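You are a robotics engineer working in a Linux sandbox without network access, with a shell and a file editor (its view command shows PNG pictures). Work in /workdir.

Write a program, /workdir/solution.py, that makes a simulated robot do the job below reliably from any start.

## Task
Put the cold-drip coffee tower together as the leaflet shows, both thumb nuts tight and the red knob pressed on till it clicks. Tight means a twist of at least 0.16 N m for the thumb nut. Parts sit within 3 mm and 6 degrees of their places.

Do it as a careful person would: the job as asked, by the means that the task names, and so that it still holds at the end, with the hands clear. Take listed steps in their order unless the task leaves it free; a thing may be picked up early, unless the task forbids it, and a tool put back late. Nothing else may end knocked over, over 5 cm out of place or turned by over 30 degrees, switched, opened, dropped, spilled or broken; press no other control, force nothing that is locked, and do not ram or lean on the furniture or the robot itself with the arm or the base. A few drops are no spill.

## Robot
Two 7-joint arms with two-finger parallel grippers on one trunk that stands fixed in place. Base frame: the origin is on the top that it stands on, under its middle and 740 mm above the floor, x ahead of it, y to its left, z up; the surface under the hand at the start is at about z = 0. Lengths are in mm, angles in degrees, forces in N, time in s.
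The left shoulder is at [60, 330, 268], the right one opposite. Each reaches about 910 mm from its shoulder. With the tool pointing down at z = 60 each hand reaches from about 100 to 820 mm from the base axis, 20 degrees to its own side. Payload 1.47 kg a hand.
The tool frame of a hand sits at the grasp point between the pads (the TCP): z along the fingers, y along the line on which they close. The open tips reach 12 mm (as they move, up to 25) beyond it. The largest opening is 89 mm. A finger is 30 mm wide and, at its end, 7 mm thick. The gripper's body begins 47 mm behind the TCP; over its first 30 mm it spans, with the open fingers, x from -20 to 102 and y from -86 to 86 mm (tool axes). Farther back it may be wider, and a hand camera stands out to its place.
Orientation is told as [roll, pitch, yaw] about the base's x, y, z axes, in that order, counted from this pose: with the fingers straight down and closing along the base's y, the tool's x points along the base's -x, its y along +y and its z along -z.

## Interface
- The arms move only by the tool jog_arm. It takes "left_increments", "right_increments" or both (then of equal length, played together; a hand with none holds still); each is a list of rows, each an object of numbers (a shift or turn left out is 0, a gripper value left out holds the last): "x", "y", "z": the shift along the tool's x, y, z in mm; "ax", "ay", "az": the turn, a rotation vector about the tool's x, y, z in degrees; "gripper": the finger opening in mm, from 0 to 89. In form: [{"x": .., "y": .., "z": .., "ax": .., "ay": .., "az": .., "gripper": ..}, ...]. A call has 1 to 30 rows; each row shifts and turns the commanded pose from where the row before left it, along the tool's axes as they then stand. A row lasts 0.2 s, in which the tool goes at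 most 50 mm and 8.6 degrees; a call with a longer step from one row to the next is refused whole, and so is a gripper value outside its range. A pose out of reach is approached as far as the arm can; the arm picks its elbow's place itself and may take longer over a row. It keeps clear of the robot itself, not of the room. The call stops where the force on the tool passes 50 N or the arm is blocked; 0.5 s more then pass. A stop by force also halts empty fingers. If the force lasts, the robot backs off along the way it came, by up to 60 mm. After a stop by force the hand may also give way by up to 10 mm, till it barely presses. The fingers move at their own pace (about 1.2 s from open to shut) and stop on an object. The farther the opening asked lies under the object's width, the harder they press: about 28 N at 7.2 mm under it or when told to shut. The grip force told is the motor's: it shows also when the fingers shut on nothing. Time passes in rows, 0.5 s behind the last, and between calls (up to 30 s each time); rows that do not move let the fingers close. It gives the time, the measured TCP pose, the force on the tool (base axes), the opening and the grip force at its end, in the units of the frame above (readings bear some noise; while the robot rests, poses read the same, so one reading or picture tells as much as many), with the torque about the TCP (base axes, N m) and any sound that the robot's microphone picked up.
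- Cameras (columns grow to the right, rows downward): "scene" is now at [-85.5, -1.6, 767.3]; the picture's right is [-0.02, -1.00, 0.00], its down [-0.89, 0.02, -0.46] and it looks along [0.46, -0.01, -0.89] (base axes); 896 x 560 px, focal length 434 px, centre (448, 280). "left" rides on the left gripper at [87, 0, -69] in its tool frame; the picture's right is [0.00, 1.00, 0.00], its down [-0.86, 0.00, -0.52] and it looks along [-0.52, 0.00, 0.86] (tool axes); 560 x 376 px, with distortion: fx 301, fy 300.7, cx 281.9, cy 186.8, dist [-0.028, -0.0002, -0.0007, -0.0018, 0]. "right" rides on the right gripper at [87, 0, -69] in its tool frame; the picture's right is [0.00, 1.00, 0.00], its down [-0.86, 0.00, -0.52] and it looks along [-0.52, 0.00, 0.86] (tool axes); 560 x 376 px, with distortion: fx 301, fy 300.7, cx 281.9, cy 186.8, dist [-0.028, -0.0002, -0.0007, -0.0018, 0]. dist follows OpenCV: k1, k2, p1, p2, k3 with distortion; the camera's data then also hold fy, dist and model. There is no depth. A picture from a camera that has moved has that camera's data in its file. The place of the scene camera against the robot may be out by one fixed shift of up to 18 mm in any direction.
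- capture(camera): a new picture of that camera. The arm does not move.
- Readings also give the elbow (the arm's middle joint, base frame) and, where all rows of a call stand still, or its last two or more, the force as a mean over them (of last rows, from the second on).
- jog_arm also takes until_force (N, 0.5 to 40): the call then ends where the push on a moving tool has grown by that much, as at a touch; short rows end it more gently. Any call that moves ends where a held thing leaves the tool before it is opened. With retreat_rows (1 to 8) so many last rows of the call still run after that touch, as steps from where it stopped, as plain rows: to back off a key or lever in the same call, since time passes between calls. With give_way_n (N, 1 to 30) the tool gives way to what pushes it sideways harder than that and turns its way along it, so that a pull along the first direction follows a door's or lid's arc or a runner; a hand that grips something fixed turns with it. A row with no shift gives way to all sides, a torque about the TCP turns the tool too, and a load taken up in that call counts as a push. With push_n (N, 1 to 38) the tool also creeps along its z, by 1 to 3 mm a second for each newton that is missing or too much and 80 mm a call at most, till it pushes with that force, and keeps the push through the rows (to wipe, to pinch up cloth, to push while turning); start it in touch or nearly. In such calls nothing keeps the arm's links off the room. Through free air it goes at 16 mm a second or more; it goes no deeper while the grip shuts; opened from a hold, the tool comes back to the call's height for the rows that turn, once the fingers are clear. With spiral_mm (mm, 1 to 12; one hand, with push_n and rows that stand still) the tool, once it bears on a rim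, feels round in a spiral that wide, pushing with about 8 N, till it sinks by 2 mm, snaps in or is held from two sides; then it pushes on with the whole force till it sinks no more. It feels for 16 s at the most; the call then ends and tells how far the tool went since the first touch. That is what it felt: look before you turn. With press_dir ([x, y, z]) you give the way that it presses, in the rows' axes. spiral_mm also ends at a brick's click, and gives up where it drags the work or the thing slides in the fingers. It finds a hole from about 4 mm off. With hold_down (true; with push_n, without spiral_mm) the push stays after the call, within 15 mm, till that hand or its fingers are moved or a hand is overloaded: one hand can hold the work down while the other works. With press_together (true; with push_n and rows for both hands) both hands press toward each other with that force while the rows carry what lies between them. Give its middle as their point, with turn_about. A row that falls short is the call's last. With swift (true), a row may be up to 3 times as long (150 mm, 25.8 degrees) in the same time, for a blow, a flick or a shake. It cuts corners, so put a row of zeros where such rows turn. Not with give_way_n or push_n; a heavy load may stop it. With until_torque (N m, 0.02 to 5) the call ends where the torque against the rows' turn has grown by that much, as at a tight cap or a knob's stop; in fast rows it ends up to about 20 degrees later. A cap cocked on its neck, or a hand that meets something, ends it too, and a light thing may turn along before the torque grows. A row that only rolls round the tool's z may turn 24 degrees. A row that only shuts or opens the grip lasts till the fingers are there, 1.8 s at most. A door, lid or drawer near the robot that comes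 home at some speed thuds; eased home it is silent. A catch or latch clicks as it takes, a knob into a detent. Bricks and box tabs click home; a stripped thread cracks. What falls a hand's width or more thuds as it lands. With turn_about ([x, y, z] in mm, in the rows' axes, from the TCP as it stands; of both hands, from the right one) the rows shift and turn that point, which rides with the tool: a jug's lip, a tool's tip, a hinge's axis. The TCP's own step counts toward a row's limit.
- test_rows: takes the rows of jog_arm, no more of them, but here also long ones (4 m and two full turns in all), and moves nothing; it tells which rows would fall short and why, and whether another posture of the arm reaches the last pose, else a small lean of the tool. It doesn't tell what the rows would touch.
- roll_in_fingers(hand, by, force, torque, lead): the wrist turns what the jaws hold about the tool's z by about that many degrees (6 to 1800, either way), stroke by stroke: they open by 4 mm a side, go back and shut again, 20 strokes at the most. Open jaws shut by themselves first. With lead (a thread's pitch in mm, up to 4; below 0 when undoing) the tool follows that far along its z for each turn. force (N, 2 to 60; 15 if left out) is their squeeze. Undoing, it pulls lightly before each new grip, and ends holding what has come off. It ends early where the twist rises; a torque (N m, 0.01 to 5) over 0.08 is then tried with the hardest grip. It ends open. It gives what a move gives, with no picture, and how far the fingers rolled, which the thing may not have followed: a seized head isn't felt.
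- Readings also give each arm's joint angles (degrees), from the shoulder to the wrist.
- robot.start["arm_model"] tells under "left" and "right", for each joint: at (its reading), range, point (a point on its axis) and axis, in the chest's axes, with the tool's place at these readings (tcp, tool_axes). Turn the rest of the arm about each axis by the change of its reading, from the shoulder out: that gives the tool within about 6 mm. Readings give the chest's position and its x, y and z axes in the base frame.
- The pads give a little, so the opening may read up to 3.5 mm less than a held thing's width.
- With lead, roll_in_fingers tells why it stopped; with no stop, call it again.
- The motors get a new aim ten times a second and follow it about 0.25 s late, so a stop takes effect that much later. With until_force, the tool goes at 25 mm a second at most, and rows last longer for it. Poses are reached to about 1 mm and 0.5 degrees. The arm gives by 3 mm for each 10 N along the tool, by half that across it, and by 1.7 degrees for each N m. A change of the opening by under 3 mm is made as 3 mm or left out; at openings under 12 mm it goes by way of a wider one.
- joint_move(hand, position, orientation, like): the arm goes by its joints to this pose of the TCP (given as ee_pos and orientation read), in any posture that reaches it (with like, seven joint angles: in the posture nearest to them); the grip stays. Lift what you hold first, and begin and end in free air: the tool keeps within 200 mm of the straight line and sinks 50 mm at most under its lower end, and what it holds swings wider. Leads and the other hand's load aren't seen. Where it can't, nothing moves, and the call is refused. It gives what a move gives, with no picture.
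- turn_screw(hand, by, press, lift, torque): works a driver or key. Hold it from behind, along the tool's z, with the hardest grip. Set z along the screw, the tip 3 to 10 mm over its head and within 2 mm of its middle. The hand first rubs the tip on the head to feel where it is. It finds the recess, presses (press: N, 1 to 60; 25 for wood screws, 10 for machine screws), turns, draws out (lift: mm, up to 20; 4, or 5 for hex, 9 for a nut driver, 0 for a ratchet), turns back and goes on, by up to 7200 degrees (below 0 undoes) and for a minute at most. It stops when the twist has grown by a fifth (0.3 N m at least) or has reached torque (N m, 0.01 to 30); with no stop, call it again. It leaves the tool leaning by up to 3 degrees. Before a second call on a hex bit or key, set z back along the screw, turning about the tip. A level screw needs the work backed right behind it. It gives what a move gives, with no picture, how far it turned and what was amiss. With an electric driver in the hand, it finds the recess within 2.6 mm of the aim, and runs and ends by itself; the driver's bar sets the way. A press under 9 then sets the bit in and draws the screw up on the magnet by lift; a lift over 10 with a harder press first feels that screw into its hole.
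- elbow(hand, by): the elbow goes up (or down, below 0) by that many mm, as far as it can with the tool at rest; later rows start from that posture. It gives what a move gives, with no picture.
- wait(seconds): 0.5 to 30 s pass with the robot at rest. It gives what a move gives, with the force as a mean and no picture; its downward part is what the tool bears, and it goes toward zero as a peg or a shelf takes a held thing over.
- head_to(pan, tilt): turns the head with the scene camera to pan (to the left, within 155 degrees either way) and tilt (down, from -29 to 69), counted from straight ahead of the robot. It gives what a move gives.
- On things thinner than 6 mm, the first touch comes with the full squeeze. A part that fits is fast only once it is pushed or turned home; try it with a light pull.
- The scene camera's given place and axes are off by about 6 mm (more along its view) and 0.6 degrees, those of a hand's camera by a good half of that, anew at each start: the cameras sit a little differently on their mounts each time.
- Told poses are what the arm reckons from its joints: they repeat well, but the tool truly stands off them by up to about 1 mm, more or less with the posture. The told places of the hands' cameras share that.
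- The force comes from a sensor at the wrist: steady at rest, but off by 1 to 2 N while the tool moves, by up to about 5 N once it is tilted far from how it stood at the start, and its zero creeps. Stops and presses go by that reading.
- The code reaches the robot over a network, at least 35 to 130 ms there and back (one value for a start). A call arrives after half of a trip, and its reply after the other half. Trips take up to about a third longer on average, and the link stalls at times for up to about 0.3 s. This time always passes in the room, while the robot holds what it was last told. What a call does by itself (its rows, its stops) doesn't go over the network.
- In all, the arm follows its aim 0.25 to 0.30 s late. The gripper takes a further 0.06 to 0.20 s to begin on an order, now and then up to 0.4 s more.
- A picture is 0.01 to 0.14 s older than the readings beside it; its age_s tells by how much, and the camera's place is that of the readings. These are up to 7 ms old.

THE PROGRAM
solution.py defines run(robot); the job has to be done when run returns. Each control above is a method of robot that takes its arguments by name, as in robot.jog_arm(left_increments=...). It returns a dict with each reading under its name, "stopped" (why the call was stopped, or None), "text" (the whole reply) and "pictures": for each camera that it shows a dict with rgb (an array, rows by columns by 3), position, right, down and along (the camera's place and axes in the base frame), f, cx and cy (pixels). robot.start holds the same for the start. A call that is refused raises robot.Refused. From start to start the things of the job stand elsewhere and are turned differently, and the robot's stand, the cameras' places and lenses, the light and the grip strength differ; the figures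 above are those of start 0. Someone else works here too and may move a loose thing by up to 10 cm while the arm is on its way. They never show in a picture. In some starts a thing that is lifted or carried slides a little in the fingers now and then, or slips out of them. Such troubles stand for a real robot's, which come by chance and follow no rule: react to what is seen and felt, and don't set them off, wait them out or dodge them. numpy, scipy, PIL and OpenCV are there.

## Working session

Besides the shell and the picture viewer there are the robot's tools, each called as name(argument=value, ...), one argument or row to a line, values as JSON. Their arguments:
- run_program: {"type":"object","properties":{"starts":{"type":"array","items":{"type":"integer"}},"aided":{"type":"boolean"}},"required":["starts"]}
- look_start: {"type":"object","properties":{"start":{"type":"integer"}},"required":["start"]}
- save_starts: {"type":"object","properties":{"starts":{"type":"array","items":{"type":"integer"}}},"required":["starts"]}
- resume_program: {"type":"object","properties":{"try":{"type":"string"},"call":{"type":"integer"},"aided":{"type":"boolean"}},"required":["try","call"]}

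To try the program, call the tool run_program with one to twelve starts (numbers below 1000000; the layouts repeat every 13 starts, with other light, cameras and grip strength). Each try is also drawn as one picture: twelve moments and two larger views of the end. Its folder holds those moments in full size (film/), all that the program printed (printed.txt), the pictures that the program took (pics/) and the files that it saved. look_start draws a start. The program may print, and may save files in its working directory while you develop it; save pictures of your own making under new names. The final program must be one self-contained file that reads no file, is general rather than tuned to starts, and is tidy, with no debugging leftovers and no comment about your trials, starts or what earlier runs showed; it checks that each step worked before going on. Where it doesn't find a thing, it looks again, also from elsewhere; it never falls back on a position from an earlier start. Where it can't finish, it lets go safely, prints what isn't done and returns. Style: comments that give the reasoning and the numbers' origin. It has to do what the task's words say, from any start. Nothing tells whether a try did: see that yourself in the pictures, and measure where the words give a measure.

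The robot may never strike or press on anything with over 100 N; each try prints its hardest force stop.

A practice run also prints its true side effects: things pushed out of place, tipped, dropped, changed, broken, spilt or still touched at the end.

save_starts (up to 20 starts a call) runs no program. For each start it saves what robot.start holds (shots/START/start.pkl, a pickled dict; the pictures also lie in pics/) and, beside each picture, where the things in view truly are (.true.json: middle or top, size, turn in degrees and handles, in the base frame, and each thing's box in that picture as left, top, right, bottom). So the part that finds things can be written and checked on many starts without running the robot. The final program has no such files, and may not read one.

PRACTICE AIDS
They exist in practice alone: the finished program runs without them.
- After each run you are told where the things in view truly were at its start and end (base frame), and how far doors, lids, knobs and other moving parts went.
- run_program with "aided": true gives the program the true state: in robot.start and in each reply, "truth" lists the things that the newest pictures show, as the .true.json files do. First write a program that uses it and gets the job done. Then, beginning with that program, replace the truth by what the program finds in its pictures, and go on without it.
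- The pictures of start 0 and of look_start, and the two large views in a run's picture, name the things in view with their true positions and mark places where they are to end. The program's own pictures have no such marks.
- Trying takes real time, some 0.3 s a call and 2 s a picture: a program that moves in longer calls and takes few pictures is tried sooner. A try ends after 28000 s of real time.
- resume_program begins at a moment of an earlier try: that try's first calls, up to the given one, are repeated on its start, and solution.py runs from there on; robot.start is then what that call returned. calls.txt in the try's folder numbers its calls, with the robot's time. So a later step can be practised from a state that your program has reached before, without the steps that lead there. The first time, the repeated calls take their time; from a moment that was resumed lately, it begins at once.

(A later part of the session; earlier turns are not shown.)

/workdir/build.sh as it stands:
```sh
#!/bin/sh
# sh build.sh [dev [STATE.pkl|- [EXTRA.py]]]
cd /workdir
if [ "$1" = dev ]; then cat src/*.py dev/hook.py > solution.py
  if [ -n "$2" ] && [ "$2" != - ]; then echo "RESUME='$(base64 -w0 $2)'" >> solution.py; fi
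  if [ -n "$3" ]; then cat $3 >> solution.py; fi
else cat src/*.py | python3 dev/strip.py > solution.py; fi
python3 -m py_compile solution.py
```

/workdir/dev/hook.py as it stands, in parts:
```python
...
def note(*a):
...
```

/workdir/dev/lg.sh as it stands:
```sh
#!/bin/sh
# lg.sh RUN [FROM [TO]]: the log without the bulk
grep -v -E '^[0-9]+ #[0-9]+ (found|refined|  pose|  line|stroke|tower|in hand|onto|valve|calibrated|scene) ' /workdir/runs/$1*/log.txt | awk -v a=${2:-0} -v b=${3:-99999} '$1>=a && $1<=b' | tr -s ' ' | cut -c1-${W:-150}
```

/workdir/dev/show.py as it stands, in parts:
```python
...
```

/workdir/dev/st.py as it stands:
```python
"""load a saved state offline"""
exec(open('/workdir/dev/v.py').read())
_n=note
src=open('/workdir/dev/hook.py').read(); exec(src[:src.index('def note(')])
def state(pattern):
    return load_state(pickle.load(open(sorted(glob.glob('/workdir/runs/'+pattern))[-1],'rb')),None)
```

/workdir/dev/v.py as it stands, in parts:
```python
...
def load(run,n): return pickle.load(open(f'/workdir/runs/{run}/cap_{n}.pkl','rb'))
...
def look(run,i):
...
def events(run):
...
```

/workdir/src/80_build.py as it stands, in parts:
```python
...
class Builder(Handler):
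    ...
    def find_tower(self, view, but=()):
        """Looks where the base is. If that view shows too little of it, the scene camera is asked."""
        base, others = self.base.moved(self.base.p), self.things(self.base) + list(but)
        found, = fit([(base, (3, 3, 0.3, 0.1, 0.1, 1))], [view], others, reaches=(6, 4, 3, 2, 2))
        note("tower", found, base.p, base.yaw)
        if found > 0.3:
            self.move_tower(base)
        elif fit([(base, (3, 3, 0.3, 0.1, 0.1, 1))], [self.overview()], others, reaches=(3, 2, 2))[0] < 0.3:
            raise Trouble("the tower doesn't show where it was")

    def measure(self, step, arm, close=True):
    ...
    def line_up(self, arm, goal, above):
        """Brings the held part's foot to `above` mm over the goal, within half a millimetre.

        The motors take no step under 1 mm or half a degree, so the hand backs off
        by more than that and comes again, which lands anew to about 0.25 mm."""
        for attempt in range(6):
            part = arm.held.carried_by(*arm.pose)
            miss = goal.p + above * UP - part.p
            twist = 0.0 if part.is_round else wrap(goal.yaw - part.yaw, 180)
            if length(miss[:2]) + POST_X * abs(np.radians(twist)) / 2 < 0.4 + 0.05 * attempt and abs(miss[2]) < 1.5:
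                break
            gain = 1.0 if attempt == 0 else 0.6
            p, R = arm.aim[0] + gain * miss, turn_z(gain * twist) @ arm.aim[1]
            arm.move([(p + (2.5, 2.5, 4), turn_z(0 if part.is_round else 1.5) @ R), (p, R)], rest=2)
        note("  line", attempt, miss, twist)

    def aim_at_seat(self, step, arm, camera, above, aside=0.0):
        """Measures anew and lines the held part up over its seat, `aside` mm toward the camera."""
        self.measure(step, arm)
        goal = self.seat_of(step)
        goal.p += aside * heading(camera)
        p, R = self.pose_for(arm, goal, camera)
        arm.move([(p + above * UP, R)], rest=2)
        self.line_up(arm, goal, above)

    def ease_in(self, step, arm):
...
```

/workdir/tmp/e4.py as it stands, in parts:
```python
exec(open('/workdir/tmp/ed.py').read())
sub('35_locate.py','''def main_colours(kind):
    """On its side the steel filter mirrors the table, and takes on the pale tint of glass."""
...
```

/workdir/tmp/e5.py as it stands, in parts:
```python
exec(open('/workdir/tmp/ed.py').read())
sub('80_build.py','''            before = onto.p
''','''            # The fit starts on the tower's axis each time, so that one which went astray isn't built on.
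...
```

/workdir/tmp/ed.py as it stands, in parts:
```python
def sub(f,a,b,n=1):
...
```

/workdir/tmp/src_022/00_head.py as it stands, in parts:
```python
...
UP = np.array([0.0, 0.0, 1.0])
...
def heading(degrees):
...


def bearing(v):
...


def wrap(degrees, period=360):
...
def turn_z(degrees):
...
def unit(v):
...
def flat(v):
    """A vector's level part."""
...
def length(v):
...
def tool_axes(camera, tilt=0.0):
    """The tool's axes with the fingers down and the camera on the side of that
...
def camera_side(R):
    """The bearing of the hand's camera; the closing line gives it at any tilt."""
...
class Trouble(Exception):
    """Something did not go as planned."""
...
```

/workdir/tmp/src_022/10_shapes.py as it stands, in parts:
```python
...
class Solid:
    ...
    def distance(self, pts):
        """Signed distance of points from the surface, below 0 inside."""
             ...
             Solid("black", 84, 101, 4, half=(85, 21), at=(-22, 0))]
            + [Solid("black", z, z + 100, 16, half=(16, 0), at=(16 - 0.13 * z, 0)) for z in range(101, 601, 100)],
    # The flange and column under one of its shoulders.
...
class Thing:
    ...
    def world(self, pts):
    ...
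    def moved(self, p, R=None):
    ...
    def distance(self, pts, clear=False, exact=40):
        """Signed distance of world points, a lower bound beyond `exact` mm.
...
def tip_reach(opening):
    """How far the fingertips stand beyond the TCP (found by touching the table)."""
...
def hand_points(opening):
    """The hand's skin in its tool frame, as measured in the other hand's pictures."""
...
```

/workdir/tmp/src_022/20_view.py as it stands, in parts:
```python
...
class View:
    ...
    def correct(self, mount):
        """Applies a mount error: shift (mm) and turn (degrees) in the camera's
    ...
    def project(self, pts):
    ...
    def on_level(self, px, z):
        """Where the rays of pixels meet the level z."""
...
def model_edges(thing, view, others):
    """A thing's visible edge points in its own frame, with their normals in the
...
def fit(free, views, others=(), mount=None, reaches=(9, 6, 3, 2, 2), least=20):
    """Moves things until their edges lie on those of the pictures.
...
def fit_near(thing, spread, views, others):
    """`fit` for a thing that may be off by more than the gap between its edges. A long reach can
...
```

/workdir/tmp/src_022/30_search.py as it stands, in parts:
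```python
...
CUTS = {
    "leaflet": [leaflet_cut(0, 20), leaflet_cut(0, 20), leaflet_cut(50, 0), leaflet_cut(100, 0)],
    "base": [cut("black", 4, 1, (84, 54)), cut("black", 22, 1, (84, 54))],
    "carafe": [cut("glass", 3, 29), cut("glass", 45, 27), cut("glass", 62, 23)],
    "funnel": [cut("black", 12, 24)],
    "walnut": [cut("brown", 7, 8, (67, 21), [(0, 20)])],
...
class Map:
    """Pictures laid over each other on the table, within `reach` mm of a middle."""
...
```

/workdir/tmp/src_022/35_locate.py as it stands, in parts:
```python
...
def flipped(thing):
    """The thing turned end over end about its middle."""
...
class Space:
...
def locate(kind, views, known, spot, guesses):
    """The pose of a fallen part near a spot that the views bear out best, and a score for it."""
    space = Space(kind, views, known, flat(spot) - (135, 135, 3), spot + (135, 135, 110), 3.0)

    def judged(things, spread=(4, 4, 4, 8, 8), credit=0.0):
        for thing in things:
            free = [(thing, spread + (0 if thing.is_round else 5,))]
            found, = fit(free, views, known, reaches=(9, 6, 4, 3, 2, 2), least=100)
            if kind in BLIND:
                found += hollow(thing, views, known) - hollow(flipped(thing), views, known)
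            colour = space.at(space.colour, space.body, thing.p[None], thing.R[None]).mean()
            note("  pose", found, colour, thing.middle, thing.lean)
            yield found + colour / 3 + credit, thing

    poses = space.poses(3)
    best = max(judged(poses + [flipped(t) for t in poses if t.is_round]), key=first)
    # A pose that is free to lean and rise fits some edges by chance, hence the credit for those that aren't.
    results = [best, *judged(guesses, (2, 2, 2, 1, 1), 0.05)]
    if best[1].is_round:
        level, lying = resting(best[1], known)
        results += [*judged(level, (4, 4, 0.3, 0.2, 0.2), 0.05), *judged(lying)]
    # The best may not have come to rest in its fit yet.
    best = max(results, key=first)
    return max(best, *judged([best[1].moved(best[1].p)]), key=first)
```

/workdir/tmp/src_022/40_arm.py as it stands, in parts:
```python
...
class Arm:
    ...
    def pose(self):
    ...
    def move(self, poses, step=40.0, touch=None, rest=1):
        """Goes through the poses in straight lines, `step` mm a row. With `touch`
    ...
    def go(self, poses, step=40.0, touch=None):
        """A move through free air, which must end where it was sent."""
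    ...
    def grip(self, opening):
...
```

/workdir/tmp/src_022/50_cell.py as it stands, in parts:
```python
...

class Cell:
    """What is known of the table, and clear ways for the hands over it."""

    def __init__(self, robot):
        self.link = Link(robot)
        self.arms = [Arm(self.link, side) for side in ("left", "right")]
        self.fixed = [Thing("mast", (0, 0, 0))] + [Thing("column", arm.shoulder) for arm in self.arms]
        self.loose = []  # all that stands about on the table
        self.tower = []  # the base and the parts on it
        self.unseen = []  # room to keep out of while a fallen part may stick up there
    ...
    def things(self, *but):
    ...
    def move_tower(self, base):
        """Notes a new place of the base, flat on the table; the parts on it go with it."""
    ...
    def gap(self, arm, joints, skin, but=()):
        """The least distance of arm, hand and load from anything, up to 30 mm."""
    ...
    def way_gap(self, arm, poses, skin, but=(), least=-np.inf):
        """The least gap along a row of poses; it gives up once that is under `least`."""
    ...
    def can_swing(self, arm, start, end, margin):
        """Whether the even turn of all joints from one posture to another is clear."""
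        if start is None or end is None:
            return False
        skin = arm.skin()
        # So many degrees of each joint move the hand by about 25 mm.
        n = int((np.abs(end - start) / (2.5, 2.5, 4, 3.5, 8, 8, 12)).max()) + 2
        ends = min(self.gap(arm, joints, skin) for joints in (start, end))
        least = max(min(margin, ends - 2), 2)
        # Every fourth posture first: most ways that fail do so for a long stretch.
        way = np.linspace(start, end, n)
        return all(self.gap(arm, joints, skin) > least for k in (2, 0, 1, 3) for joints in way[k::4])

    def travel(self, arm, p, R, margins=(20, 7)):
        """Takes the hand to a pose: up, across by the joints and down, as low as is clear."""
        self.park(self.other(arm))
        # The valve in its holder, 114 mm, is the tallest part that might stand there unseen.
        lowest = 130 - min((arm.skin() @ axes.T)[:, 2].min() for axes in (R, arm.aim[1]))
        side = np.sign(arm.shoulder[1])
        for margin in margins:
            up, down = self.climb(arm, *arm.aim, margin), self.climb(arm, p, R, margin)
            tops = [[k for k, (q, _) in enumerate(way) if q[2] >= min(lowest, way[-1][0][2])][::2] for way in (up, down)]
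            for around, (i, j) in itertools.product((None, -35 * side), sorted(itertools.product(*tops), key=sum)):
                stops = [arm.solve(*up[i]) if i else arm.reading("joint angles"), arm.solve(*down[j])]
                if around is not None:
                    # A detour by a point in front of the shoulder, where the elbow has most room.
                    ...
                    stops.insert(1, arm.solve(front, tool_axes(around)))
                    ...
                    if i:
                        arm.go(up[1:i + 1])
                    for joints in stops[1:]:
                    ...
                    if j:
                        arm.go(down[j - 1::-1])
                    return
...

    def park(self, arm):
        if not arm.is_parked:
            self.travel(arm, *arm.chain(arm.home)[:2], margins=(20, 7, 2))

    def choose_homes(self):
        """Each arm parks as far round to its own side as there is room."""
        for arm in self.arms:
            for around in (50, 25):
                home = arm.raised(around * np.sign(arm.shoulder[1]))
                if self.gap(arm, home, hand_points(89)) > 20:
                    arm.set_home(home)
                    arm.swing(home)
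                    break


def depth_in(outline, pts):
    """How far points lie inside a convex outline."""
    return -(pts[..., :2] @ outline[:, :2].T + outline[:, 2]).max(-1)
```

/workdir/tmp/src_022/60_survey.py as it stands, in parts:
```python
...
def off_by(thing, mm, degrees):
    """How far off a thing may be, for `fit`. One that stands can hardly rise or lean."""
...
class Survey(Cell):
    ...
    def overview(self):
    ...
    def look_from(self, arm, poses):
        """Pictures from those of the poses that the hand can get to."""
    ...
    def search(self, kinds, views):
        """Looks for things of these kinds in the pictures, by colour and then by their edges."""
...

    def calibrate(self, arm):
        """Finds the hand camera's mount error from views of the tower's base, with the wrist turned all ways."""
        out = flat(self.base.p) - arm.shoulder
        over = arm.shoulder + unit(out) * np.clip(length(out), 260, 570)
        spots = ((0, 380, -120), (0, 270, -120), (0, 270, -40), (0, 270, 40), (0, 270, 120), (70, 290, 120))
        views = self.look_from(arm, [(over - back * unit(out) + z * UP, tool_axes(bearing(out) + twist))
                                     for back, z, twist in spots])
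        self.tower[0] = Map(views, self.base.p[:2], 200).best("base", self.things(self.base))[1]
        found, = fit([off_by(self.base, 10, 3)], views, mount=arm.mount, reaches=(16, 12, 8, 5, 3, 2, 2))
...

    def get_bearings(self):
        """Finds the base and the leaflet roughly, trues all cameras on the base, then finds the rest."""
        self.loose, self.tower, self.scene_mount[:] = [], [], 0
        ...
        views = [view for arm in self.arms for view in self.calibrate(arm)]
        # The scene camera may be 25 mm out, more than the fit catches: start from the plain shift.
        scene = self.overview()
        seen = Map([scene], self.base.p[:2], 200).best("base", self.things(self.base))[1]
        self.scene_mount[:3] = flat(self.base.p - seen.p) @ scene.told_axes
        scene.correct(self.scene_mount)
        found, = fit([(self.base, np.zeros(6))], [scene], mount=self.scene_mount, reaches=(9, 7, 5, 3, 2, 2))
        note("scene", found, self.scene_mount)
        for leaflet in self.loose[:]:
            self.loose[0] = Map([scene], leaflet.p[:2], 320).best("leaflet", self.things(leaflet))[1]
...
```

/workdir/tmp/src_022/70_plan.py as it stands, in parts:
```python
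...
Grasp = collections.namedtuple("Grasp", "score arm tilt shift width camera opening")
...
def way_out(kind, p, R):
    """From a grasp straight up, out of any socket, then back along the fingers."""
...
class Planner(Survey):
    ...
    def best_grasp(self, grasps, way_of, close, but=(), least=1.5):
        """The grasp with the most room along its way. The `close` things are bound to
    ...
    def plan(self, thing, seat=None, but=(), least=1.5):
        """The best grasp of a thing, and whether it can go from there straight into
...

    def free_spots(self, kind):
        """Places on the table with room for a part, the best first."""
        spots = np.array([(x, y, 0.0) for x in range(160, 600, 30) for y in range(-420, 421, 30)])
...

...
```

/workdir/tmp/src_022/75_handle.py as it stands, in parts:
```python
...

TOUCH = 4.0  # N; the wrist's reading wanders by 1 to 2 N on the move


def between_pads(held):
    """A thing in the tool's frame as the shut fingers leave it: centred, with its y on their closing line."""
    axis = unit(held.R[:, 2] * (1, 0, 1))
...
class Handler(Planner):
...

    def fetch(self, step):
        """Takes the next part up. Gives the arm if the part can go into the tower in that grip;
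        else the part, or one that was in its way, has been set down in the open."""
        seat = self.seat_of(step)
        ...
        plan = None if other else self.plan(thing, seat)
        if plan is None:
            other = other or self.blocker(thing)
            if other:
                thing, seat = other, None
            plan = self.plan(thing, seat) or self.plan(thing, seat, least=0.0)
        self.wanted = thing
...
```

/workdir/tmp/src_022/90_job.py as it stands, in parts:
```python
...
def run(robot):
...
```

View /workdir/tmp/a.png

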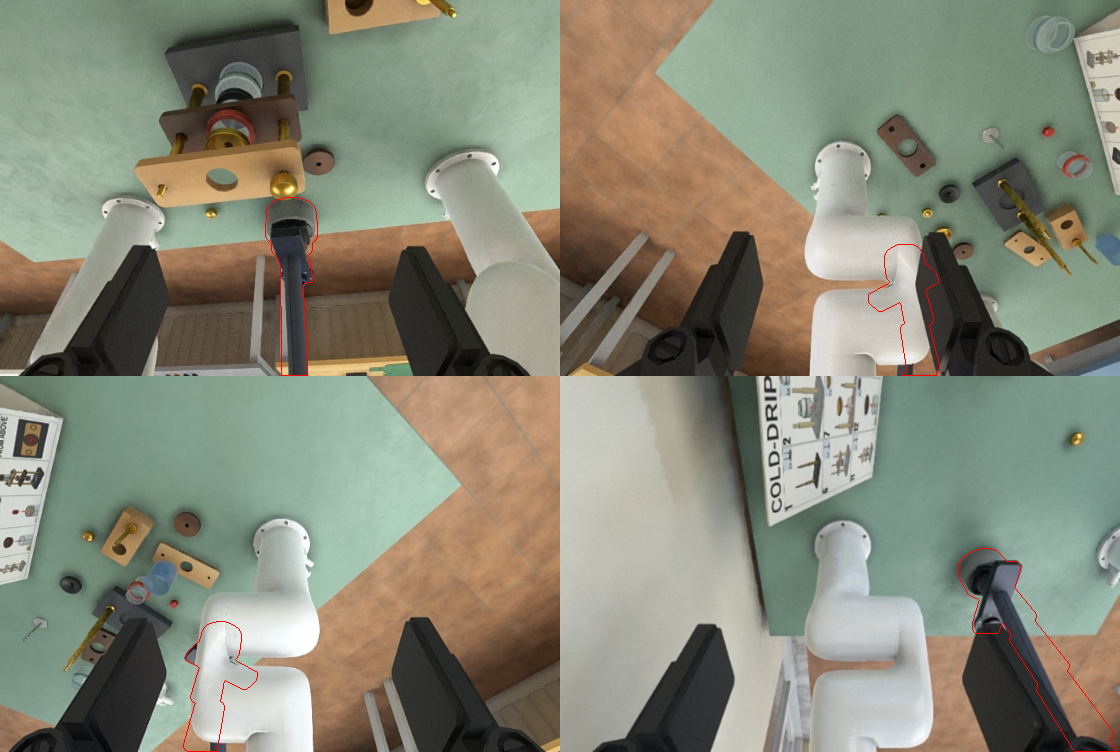

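```bash
cd /workdir; cat > tmp/t1.py <<'E'
exec(open('/workdir/dev/v.py').read())
o=look('022_start224',137); v=o.view
g=v.rgb.astype(float).mean(2)
def hit(px):
    a=v.on_level([px],0)[0]; d=a-v.eye; return v.eye+d*(-v.eye[1]/d[1])
im=cv2.resize(v.rgb[160:,380:,::-1],None,fx=4,fy=4,interpolation=cv2.INTER_CUBIC)
for z in range(100,700,50):
    for x in range(-200,101,25):
        p=(v.project([x,0,z])-(380,160))*4
        cv2.circle(im,tuple(p.astype(int)),3 if x%100==0 else 1,(0,0,255) if x==0 else (0,255,255),-1)
cv2.imwrite('tmp/a.png',im)
E
python3 tmp/t1.py
```

```text
(no output)
```

View /workdir/tmp/a.png

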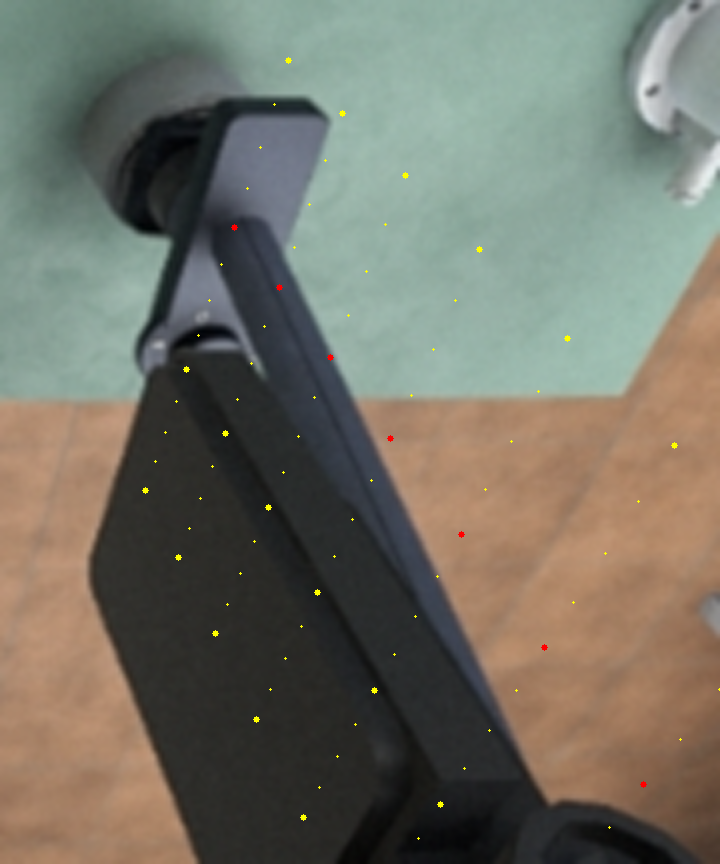

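```bash
cd /workdir; sh dev/lg.sh 022_start224 | grep -v -E ' (down|hover|held|check|place|eased) ' | tail -62; cat > tmp/t2.py <<'E'
import re,glob,numpy as np
for f in sorted(glob.glob('/workdir/runs/02[012]*/wire.txt')):
    for n,l in enumerate(open(f)):
        if 'push_n' in l[:200]: continue
        v=[np.linalg.norm(eval(x)) for x in re.findall(r'(?:mean force|_force): (\[[^\]]*\])',l)]
        if v and max(v)>22: print(f.split('/')[-2],n,l[:70].split('->')[0],re.search(r't: \S+',l)[0],round(max(v)))
E
python3 tmp/t2.py | head -40
```

```text
104 #22 STEP 0 0
104 #22 plan carafe left [ 0. 0. 45. 330. 65.] 9.37 True
198 #28 STEP 1 0
198 #28 plan funnel right [ 0. 0. 48. 50. 68.] 8.77 True
266 #34 STEP 2 0
266 #34 plan walnut right [ 0. 0. 58. -2.72 78. ] 9.09 True
330 #40 STEP 3 0
330 #40 plan cylinder right [ 0. 0. 42. 80. 62.] 9.86 True
396 #46 STEP 4 0
396 #46 plan filter right [-15. 0. 6. 20. 26.] 9.08 False
431 #49 TROUBLE the filter slipped out of the fingers []
431 #49 STEP 4 1
463 #54 located filter [ 291.47 -241.4 20. ] 5 0.53078854 [ 345.72 -227.42 10.63] 99.60
463 #54 plan filter right [-30. 0. 6. 16.04 26. ] 9.37 False
492 #57 rest [310. 0. 0.] [ 69.46 0. 6. 110. 26. ] 9.25 69.46
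514 #58 STEP 4 1
546 #62 located filter [309.22 0.93 20. ] 4 0.19859254 [299.91 14.17 21.02] 48.24
655 #77 located filter [223.31 296.4 33.57] 4 0.49427426 [174.63 405.19 41.35] 11.96
685 #78 TROUBLE the filter is nowhere to be seen []
685 #78 STEP 4 2
703 #85 plan filter right [ 0. 0. 6. 50. 26.] 9.94 True
761 #91 STEP 5 0
761 #91 plan dish right [ 0. 0. 46. 70. 66.] 9.69 True
816 #97 STEP 6 0
816 #97 plan beech right [ 0. 0. 58. 19.34 78. ] 9.70 True
844 #100 TROUBLE the beech slipped out of the fingers ['thud']
844 #100 STEP 6 1
882 #106 located beech [500.4 71.29 173.78] 5 0.19350532 [530.95 -26.04 30.76] 94.25
994 #122 located beech [522.3 -45.17 20.85] 5 0.75705516 [522.9 -44.18 17.2 ] 26.37
994 #122 TROUBLE no hand can get at the beech []
994 #122 STEP 6 2
1081 #134 located beech [522.9 -44.18 20. ] 5 0.7460139 [522.77 -43.99 17.36] 25.68
1081 #134 TROUBLE no hand can get at the beech []
1081 #134 STEP 6 3
1171 #146 located beech [522.77 -43.99 20. ] 5 0.4065938 [522.27 -46.17 21.12] 147.27
1282 #162 located beech [524.05 -44.52 18.3 ] 5 0.4944964 [524.49 -46.33 20.19] 25.83
1282 #162 plan beech right [ 0. 0. 58. 33.99 78. ] 9.34 True
1309 #164 TROUBLE the fingers didn't close on the beech []
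1309 #164 STEP 6 4
1382 #176 located beech [524.49 -46.33 20. ] 5 0.77813333 [523.09 -38.76 17.84] 153.22
1382 #176 TROUBLE no hand can get at the beech []
1382 #176 STEP 6 5
1461 #188 located beech [523.09 -38.76 20. ] 5 0.8982781 [523.1 -40.02 18.3 ] 26.07
1461 #188 TROUBLE no hand can get at the beech []
1461 #188 END cpu 352.94
022_start225 492 jog_arm {'left_increments': 3}  t: 1081.0 124
022_start225 493 jog_arm {'left_increments': 4}  t: 1082.4 28
022_start225 494 jog_arm {'left_increments': 4}  t: 1083.8 43
```

```bash
cd /workdir; RAW=1 S=1 N=3 python3 dev/show.py 022_start224:184 022_start224:185 022_start224:186 022_start224:187 022_start224:188 022_start224:164 022_start224:59 022_start224:60 022_start224:61; python3 - <<'E'
import pickle
for i in (188,60):
  d=pickle.load(open('/workdir/runs/022_start224/look_%03d.pkl'%i,'rb'))
  for t in d['truth']:
    if any(k in t['name'] for k in('beech','base','filter')): print(i,t)
E
```

```text
188 {'name': 'tower base', 'centre': [500.0, 71.0, 109.0], 'size': [170.0, 110.0, 217.0], 'yaw': 55.0, 'tilt': 0, 'foot_top_z': [0.0, 217.0]}
188 {'name': 'stemmed filter', 'centre': [502.0, 72.0, 138.0], 'size': [34.0, 34.0, 72.0], 'yaw': 96.0, 'tilt': 0, 'foot_top_z': [102.0, 174.0]}
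188 {'name': 'beech shelf', 'centre': [522.0, -39.0, 17.0], 'size': [150.0, 58.0, 10.0], 'yaw': -142.0, 'tilt': 26, 'foot_top_z': [0.0, 35.0]}
60 {'name': 'tower base', 'centre': [500.0, 71.0, 109.0], 'size': [170.0, 110.0, 217.0], 'yaw': 55.0, 'tilt': 0, 'foot_top_z': [0.0, 217.0]}
60 {'name': 'stemmed filter', 'centre': [309.0, 0.0, 36.0], 'size': [34.0, 34.0, 72.0], 'yaw': 106.0, 'tilt': 0, 'foot_top_z': [0.0, 72.0]}
60 {'name': 'beech shelf', 'centre': [492.0, -144.0, 5.0], 'size': [150.0, 58.0, 10.0], 'yaw': -161.0, 'tilt': 0, 'foot_top_z': [0.0, 10.0]}
```

View /workdir/tmp/a.png

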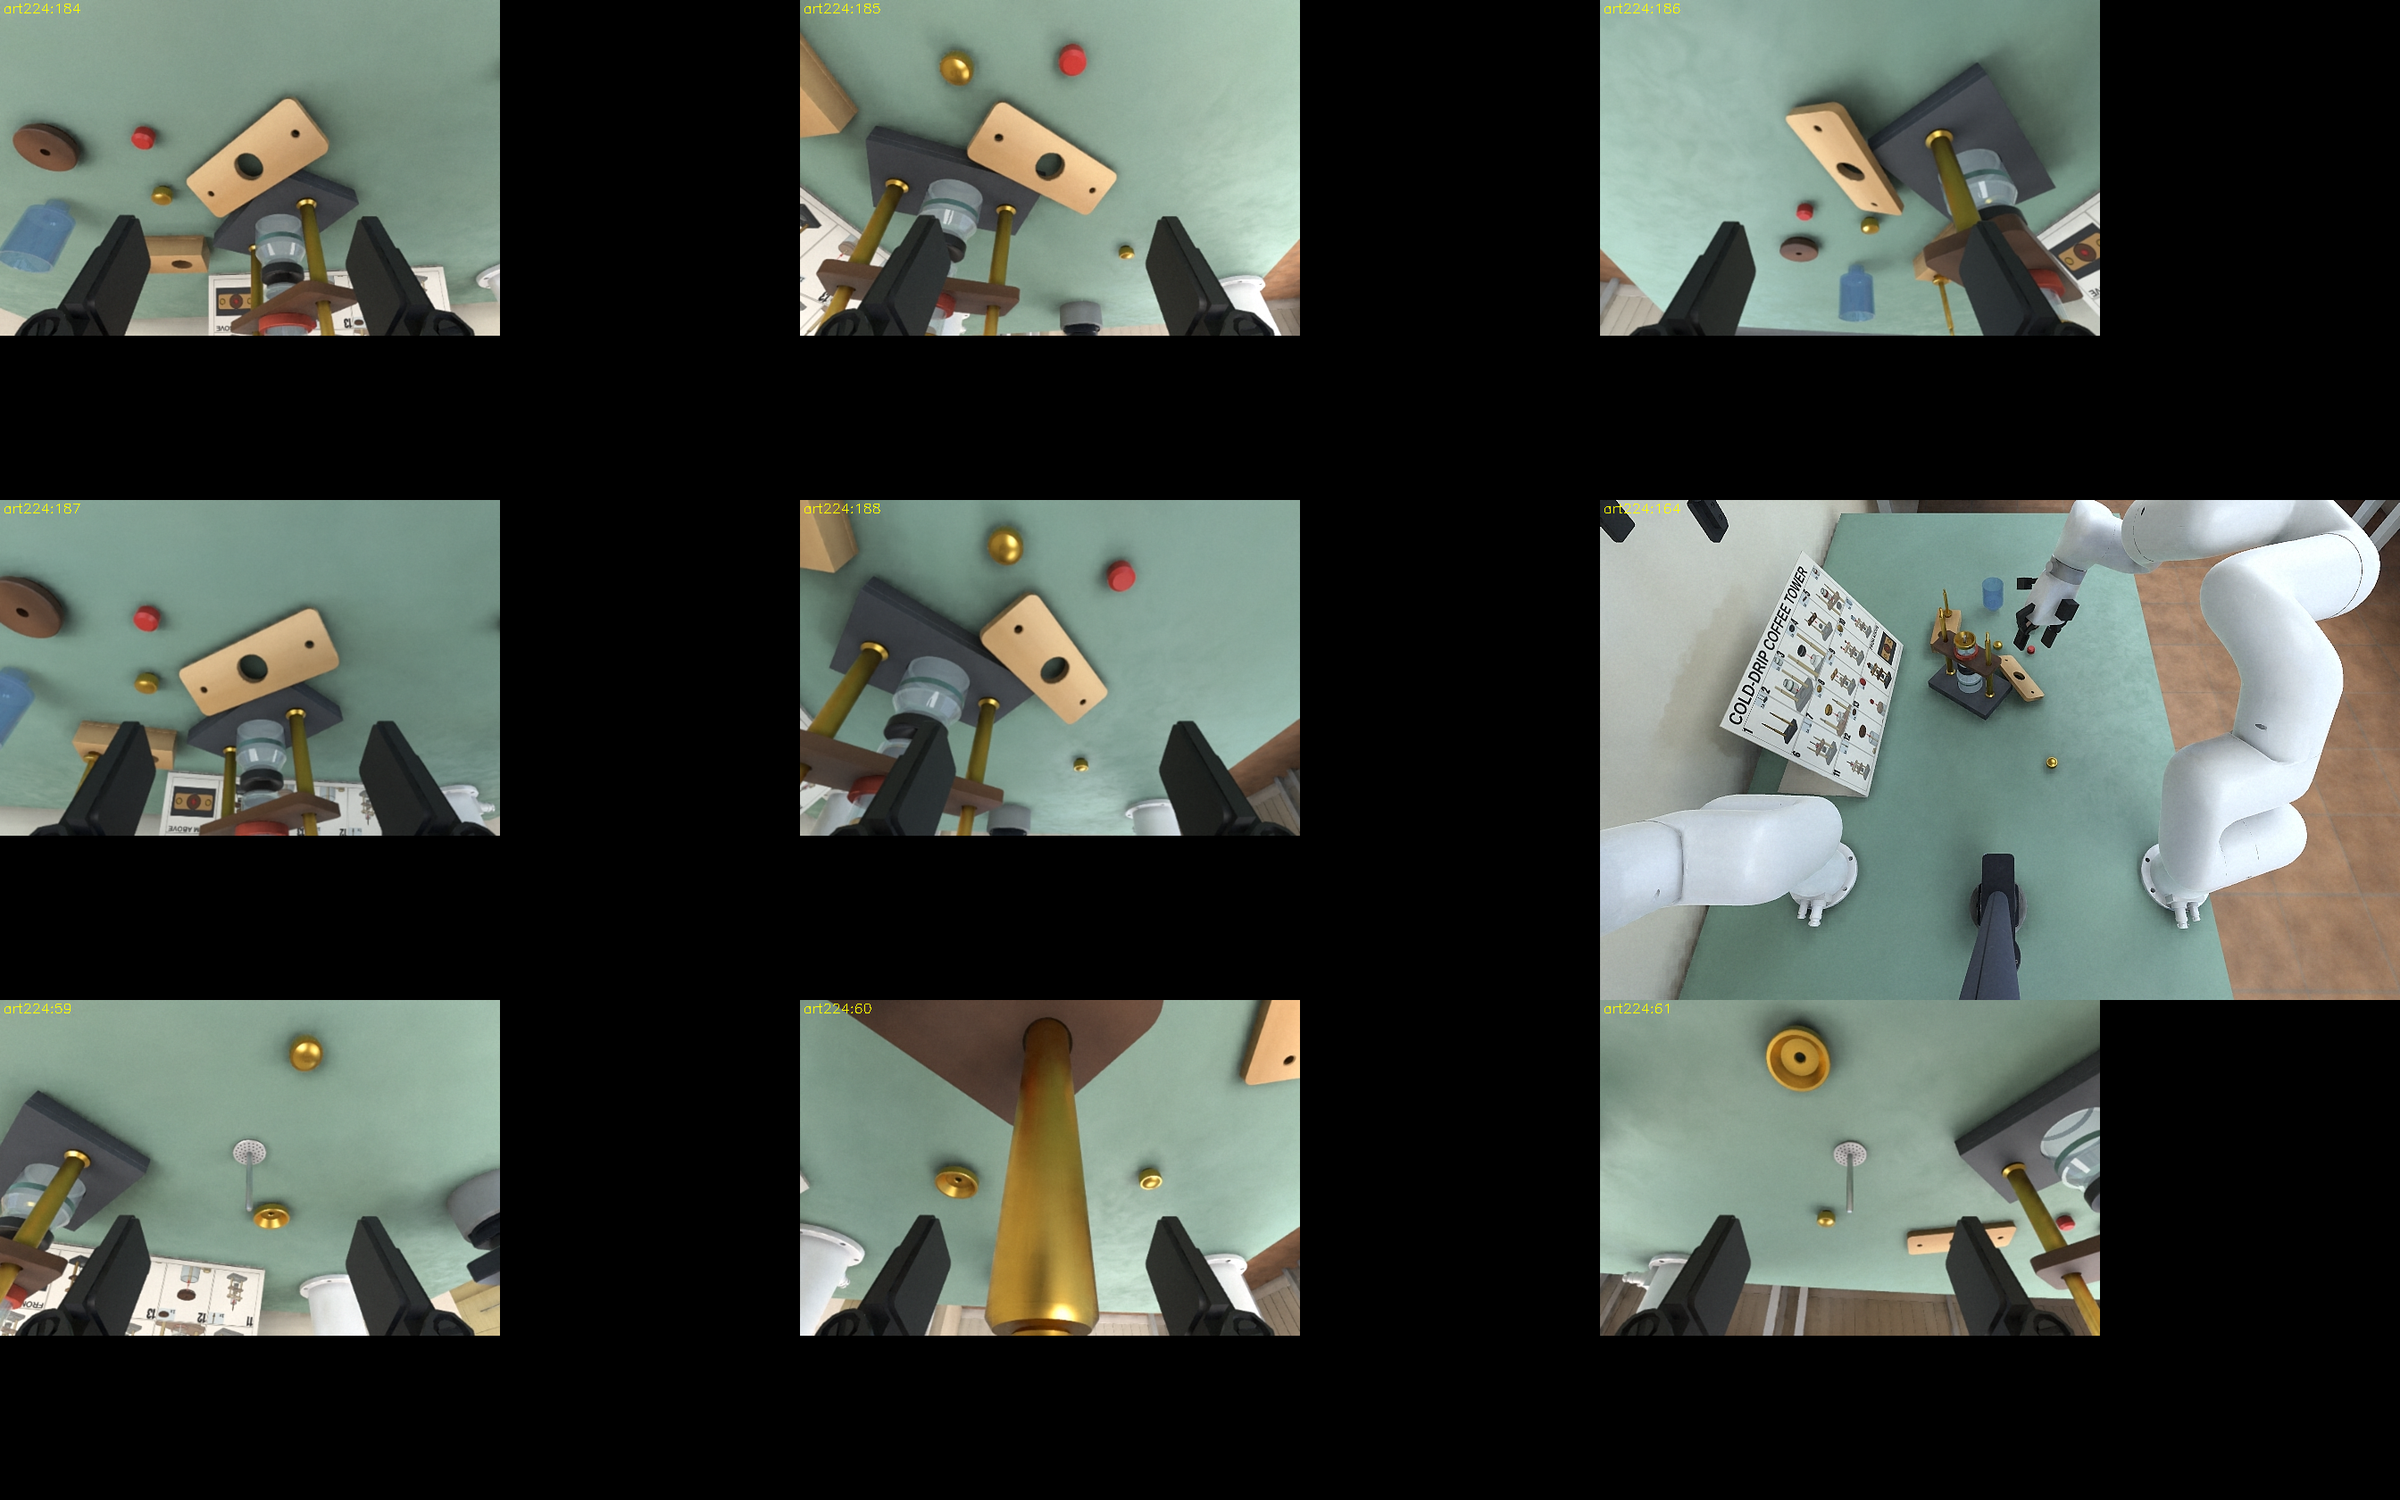

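```bash
cd /workdir; cat > tmp/t3.py <<'E'
exec(open('/workdir/dev/v.py').read())
from multiprocessing import Pool
def one(run):
    out=[]
    for i,ev,kind,l in events(run):
        if ev!='tower': continue
        f=float(l.split()[3])
        if f>0.5: continue
        o=look(run,i)
        if o.side=='scene': continue
        n=len(model_edges(o.tower[0],o.view,o.tower[1:]+o.loose+([o.held] if o.held else []))[0])
        out.append((kind,f,n,run[-3:],i))
    return out
runs=[r.split('/')[-1] for r in sorted(glob.glob('/workdir/runs/02[012]*')) if '225' not in r]
with Pool(4) as p: R=sum(p.map(one,runs),[])
print(len(R))
for r in sorted(R,key=lambda r:r[1])[:70]: print(r,end=' ')
E
nproc; python3 tmp/t3.py; grep -E 'filter' runs/022_start226/log.txt | cut -c1-150 | tr -s ' '
```

```text
2
24
('nut', 0.0, 0, '202', 74) ('nut', 0.0, 0, '218', 102) ('nut', 0.0, 0, '221', 94) ('nut', 0.0, 0, '228', 79) ('lid', 0.1, 3, '201', 109) ('lid', 0.25, 6, '201', 111) ('beech', 0.34, 89, '221', 79) ('tank', 0.35, 15, '204', 101) ('walnut', 0.37, 700, '223', 42) ('lid', 0.4, 8, '201', 113) ('walnut', 0.4, 593, '235', 41) ('beech', 0.41, 143, '235', 79) ('walnut', 0.43, 638, '199', 54) ('walnut', 0.44, 260, '201', 39) ('funnel', 0.46, 855, '221', 34) ('nut', 0.46, 138, '223', 74) ('dish', 0.46, 341, '227', 77) ('nut', 0.47, 47, '199', 96) ('beech', 0.47, 33, '227', 84) ('walnut', 0.49, 662, '201', 41) ('cylinder', 0.49, 265, '223', 46) ('carafe', 0.5, 625, '218', 45) ('tank', 0.5, 130, '223', 92) ('dish', 0.5, 415, '227', 78) 111 #22 found filter 0.91 [370. 462.5 0. ] 0.00
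111 #22 refined filter 0.75 [370.54 464.01 0.05] 0.00
563 #61 plan filter left [ 0. 0. 6. 20. 26.] 9.54 True
589 #64 TROUBLE the filter slipped out of the fingers []
612 #68 located filter [368.43 461.56 20. ] 4 0.20147568 [380.89 484.62 31.88] 51.69
747 #86 located filter [650.69 355.27 40.48] 5 0.3774086 [572.04 341.22 58.49] 14.28
802 #91 located filter [572.04 341.22 58.49] 5 0.41841295 [572.74 345.25 47.84] 37.27
830 #92 TROUBLE the filter is nowhere to be seen []
852 #99 found filter 0.85 [372.5 455. 0. ] 0.00
852 #99 refined filter 0.59 [371.97 456.02 0.04] -0.00
852 #99 plan filter left [ 0. 0. 6. 20. 26.] 9.56 True
```

```bash
cd /workdir; cat tmp/ed.py; cat > tmp/e1.py <<'E'
exec(open('/workdir/tmp/ed.py').read())
sub('10_shapes','''half=(16, 0), at=(16 - 0.13 * z, 0))''','''half=(12, 0), at=(7 - 0.2 * z, 0))''')

# ---- travel
sub('50_cell','''        skin = arm.skin()
        # So many degrees of each joint move the hand by about 25 mm.
        n = int((np.abs(end - start) / (2.5, 2.5, 4, 3.5, 8, 8, 12)).max()) + 2
        ends = min(self.gap(arm, joints, skin) for joints in (start, end))
        least = max(min(margin, ends - 2), 2)
        # Every fourth posture first: most ways that fail do so for a long stretch.
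        way = np.linspace(start, end, n)
        return all(self.gap(arm, joints, skin) > least for k in (2, 0, 1, 3) for joints in way[k::4])

    def travel(self, arm, p, R, margins=(20, 7)):
''','''        # So many degrees of each joint move the hand by about 25 mm; a narrow margin needs finer steps.
        strides = np.array((2.5, 2.5, 4, 3.5, 8, 8, 12)) * max(margin, 6) / 20
        skin, way = arm.skin(), np.linspace(start, end, int((np.abs(end - start) / strides).max()) + 2)
        # The ends and every eighth posture first: most ways that fail do so there.
        way = np.vstack([end] + [way[k::8] for k in (0, 4, 2, 6, 1, 3, 5, 7)])
        return all(self.gap(arm, joints, skin) > margin for joints in way)

    def follow(self, arm, poses):
        """Goes along a climb, up or down; within 12 mm of anything it feels its way."""
        if self.way_gap(arm, poses, arm.skin(), least=12) < 12:
            arm.go(poses, step=5, touch=2 * TOUCH)
        else:
            arm.go(poses)

    def travel(self, arm, p, R):
''')
sub('50_cell','''        for margin in margins:
''','''        for margin in (20, 10, 3):
''')
sub('50_cell','''            for around, (i, j) in itertools.product((None, -35 * side), sorted(itertools.product(*tops), key=sum)):
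''','''            # Where room is short, it goes as high over the things as it can.
            heights = sorted(itertools.product(*tops), key=sum, reverse=margin < 20)
            for around, (i, j) in itertools.product((None, -35 * side), heights):
''')
sub('50_cell','arm.go(up[1:i + 1])','self.follow(arm, up[:i + 1])')
sub('50_cell','arm.go(down[j - 1::-1])','self.follow(arm, down[j::-1])')
sub('50_cell',', margins=(20, 7, 2))',')')
sub('50_cell','''class Cell:
''','''TOUCH = 4.0  # N; the wrist's reading wanders by 1 to 2 N on the move


class Cell:
''')
sub('75_handle','''TOUCH = 4.0  # N; the wrist's reading wanders by 1 to 2 N on the move


''','')

# ---- base and scene camera
sub('60_survey','''    def calibrate(self, arm):
        """Finds the hand camera's mount error from views of the tower's base, with the wrist turned all ways."""
        out = flat(self.base.p) - arm.shoulder
        over = arm.shoulder + unit(out) * np.clip(length(out), 260, 570)
        spots = ((0, 380, -120), (0, 270, -120), (0, 270, -40), (0, 270, 40), (0, 270, 120), (70, 290, 120))
        views = self.look_from(arm, [(over - back * unit(out) + z * UP, tool_axes(bearing(out) + twist))
                                     for back, z, twist in spots])
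''','''    def look_at_base(self, arm, spots):
        """Views from over the base. Each spot is a step back toward the shoulder, a height and a turn of the wrist."""
        out = flat(self.base.p) - arm.shoulder
        over = arm.shoulder + unit(out) * np.clip(length(out), 260, 570)
        return self.look_from(arm, [(over - back * unit(out) + z * UP, tool_axes(bearing(out) + twist))
                                    for back, z, twist in spots])

    def calibrate(self, arm):
        """Finds the hand camera's mount error from views of the tower's base, with the wrist turned all ways."""
        views = self.look_at_base(arm, ((0, 380, -120), (0, 270, -120), (0, 270, -40), (0, 270, 40),
                                        (0, 270, 120), (70, 290, 120)))
''')
sub('60_survey','''    def get_bearings(self):
''','''    def calibrate_scene(self):
        """Trues the scene camera on the base, and gives its picture. It may be 25 mm out, more than
        the fit catches, so the fit starts from the shift that the colours show, and also from none."""
        scene, fits = self.overview(), []
        seen = Map([scene], self.base.p[:2], 200).best("base", self.things(self.base))[1]
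        for shift, reach in itertools.product((flat(self.base.p - seen.p), np.zeros(3)), (9, 16)):
            mount = np.r_[shift @ scene.told_axes, np.zeros(4)]
            scene.correct(mount)
            found, = fit([(self.base, np.zeros(6))], [scene], mount=mount, reaches=(reach, 7, 5, 3, 2, 2))
            fits.append((found, mount))
        found, self.scene_mount = max(fits, key=first)
        note("scene", np.array([f for f, _ in fits]), self.scene_mount)
        if found < 0.4:
            raise Trouble("the scene camera doesn't make out the tower's base")
        scene.correct(self.scene_mount)
        return scene

    def get_bearings(self):
''')
sub('60_survey','''        # The scene camera may be 25 mm out, more than the fit catches: start from the plain shift.
        scene = self.overview()
        seen = Map([scene], self.base.p[:2], 200).best("base", self.things(self.base))[1]
        self.scene_mount[:3] = flat(self.base.p - seen.p) @ scene.told_axes
        scene.correct(self.scene_mount)
        found, = fit([(self.base, np.zeros(6))], [scene], mount=self.scene_mount, reaches=(9, 7, 5, 3, 2, 2))
        note("scene", found, self.scene_mount)
''','''        scene = self.calibrate_scene()
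''')
sub('80_build','''        """Looks where the base is. If that view shows too little of it, the scene camera is asked."""
        base, others = self.base.moved(self.base.p), self.things(self.base) + list(but)
        found, = fit([(base, (3, 3, 0.3, 0.1, 0.1, 1))], [view], others, reaches=(6, 4, 3, 2, 2))
        note("tower", found, base.p, base.yaw)
        if found > 0.3:
            self.move_tower(base)
        elif fit([(base, (3, 3, 0.3, 0.1, 0.1, 1))], [self.overview()], others, reaches=(3, 2, 2))[0] < 0.3:
            raise Trouble("the tower doesn't show where it was")
''','''        """Looks where the base is, unless the shelves and the hand hide nearly all of it."""
        base, others = self.base.moved(self.base.p), self.things(self.base) + list(but)
        if len(model_edges(base, view, others)[0]) < 25:
            return
        found, = fit([(base, (3, 3, 0.3, 0.1, 0.1, 1))], [view], others, reaches=(6, 4, 3, 2, 2))
        if found < 0.33:
            base = self.base.moved(self.base.p)
            found = fit_near(base, (8, 8, 0.3, 0.1, 0.1, 3), [view], others)
        note("tower", found, base.p, base.yaw)
        if found < 0.27:
            raise Trouble("the tower doesn't show where it was")
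        self.move_tower(base)
''')
sub('90_job','''        for arm in self.arms:
            self.park(arm)
        scene, base = self.overview(), self.base.moved(self.base.p)
        if fit([off_by(base, 3, 1)], [scene], self.things(self.base), reaches=(3, 2, 2))[0] < 0.4:
            base = Map([scene], base.p[:2], 220).best("base", self.fixed)[1]
            base.R = turn_z(self.base.yaw + wrap(base.yaw - self.base.yaw, 180))
            if fit([off_by(base, 8, 4)], [scene], self.fixed)[0] > 0.4:
                self.move_tower(base)
''','''        for arm in self.arms:
            self.park(arm)
        base, others = self.base.moved(self.base.p), self.things(self.base)
        found, = fit([(base, np.zeros(6))], [self.overview()], others, reaches=(2,))
        note("base", found)
        if found > 0.5:
            return
        # The scene camera only raises the doubt. The hands' cameras settle it, from well over the whole tower.
        views = [view for arm in self.arms for view in self.look_at_base(arm, ((70, 400, 0), (0, 400, 120), (0, 400, -120)))]
        seen = Map(views, base.p[:2], 220).best("base", self.fixed)[1]
        seen.R = turn_z(base.yaw + wrap(seen.yaw - base.yaw, 180))
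        found, base = max(((fit([off_by(t, 8, 4)], views, others)[0], t) for t in (base, seen)), key=first)
        note("base anew", found, base.p, base.yaw)
        if found > 0.35:
            self.move_tower(base)
''')

# ---- guarded moves in the tower
sub('80_build','''            arm.move([(p + (2.5, 2.5, 4), turn_z(0 if part.is_round else 1.5) @ R), (p, R)], rest=2)
''','''            arm.move([(p + (2.5, 2.5, 4), turn_z(0 if part.is_round else 1.5) @ R), (p, R)], rest=2, touch=20)
''')
sub('80_build','''        arm.move([(p + above * UP, R)], rest=2)
        self.line_up(arm, goal, above)
''','''        if arm.move([(p + above * UP, R)], step=5, rest=2, touch=12) and arm.pose[0][2] > p[2] + above + 4:
            raise Trouble(f"something is in the way of the {step.kind}")
        self.line_up(arm, goal, above)
''')

# ---- locate
sub('35_locate','''    results = [best, *judged(guesses, (2, 2, 2, 1, 1), 0.05)]
''','''    if kind in CUTS:
        guesses = guesses + [Map(views, spot[:2], 135).best(kind, known)[1]]
    results = [best, *judged(guesses, (2, 2, 2, 1, 1), 0.05)]
''')
sub('35_locate','''    # The best may not have come to rest in its fit yet.
    best = max(results, key=first)
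    return max(best, *judged([best[1].moved(best[1].p)]), key=first)
''','''    # The best may not have come to rest in its fit yet, or have taken one edge for the next.
    best = max(results, key=first)
    nudges = np.vstack([np.zeros(3), 4 * np.eye(3), -4 * np.eye(3)])
    return max(best, *judged([best[1].moved(p) for p in best[1].world(nudges)]), key=first)
''')

# ---- shove
sub('70_plan','''    def free_spots(self, kind):
''','''    def shove_way(self, thing, along, grasp):
        """The way of the shut fingers: from 5 mm behind a part, low down, up as from a grasp; then 75 mm along."""
        R, skin = tool_axes(grasp.camera, grasp.tilt), hand_points(0)
        p = flat(thing.middle - tip_reach(0) * R[:, 2]) + (max(thing.rims()[:, 2].min(), 0) + 3 - (skin @ R[2]).min()) * UP
        skin = skin[::3] @ R.T
        while thing.distance(p + skin).min() < 5:
            p = p - 3 * along
        return way_out(thing.kind, p, R) + [(p + mm * along, R) for mm in (25, 50, 75)]

    def plan_shove(self, thing):
        """The arm and the way by which a part is pushed clearest of all else, without pushing anything with it."""
        rims, options = thing.rims(), []
        inside = min(depth_in(self.table, thing.middle), 100)
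        for along in heading(np.arange(0, 360, 20.0)):
            room = [min(t.distance(rims + mm * along, exact=70).min() for t in self.things(thing)) for mm in range(0, 71, 10)]
            if min(room) > min(room[0], 5) - 2 and depth_in(self.table, thing.middle + 70 * along) > inside:
                options.append((room[-1], along))
        for _, along in sorted(options, key=first, reverse=True):
            for tilt in (0, 25, -25, 45):
                grasps = [Grasp(0, arm, tilt, 0, 0, camera, 0) for arm in self.arms for camera in range(0, 360, 20)]
                best = self.best_grasp(grasps, functools.partial(self.shove_way, thing, along), [thing])
                if np.isfinite(best.score):
                    return best.arm, self.shove_way(thing, along, best)
        raise Trouble(f"no hand can get at the {thing.kind}")

    def free_spots(self, kind):
''')
sub('75_handle','''    def fetch(self, step):
''','''    def shove(self, thing):
        """Pushes a part that no hand can grip out into the open."""
        arm, way = self.plan_shove(thing)
        note("shove", thing.kind, arm.side, way[0][0], way[-1][0], camera_side(way[0][1]), way[0][1][:, 2])
        arm.grip(0)
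        self.travel(arm, *way[4])
        self.loose.remove(thing)
        self.fallen[thing.kind] = thing
        try:
            arm.go(way[3::-1], step=5, touch=TOUCH)
            # A loose part slides under 2 N; 8 N don't shift the tower.
            arm.move(way[5:], step=5, touch=2 * TOUCH)
            thing.p = thing.p + arm.aim[0] - way[0][0]
        finally:
            arm.shift(-4 * unit(way[-1][0] - way[0][0]))
            arm.shift(-75 * arm.aim[1][:, 2], step=5, touch=2 * TOUCH)

    def fetch(self, step):
''')
sub('75_handle','''        if plan is None:
            raise Trouble(f"no hand can get at the {thing.kind}")
''','''        if plan is None:
            self.tried[thing.kind] += 1
            self.shove(thing)
            return None
''')
sub('75_handle','''else the part, or one that was in its way, has been set down in the open."""''','''else the part, or one that was in its way, has been brought into the open."""''')
E
python3 tmp/e1.py && sh build.sh dev && cat > tmp/t4.py <<'E'
exec(open('/workdir/dev/st.py').read())
j=state('022_start224/state_06t5*')
o=look('022_start224',188)
views=[look('022_start224',i).view for i in range(184,189)]
j.loose=[t for t in j.loose if t.kind!='beech']
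for r in (range(130,135),range(142,147),range(158,163),range(184,189)):
    views=[look('022_start224',i).view for i in r]
    t0=time.time(); s,p=locate('beech',views,j.things(),np.array([523,-44,20.]),[]); print(s,p.middle,p.lean,time.time()-t0)
if p.lean>90: p=flipped(p)
j.loose.append(p)
t0=time.time(); print(j.plan(p,least=0.0),time.time()-t0)
t0=time.time(); arm,way=j.plan_shove(p); print(arm.side,way[0][0],way[-1][0],camera_side(way[0][1]),way[0][1][:,2],time.time()-t0)
j=state('022_start224/state_04t2*')
views=[look('022_start224',i).view for i in range(59,63)]
s,p=locate('filter',views,[t for t in j.things() if t.kind!='filter'],np.array([309,1,20.]),[]); print(s,p.middle,p.lean)
E
python3 tmp/t4.py
```

```text
def sub(f,a,b,n=1):
    s=open('/workdir/src/'+f).read(); assert s.count(a)==n,(f,a,s.count(a)); open('/workdir/src/'+f,'w').write(s.replace(a,b))Traceback (most recent call last):
  File "/workdir/tmp/e1.py", line 2, in <module>
    sub('10_shapes','''half=(16, 0), at=(16 - 0.13 * z, 0))''','''half=(12, 0), at=(7 - 0.2 * z, 0))''')
    ~~~^^^^^^^^^^^^^^^^^^^^^^^^^^^^^^^^^^^^^^^^^^^^^^^^^^^^^^^^^^^^^^^^^^^^^^^^^^^^^^^^^^^^^^^^^^^^^^^^^
  File "<string>", line 2, in sub
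FileNotFoundError: [Errno 2] No such file or directory: '/workdir/src/10_shapes'
python3.13: can't open file '/workdir/tmp/t4.py': [Errno 2] No such file or directory
```

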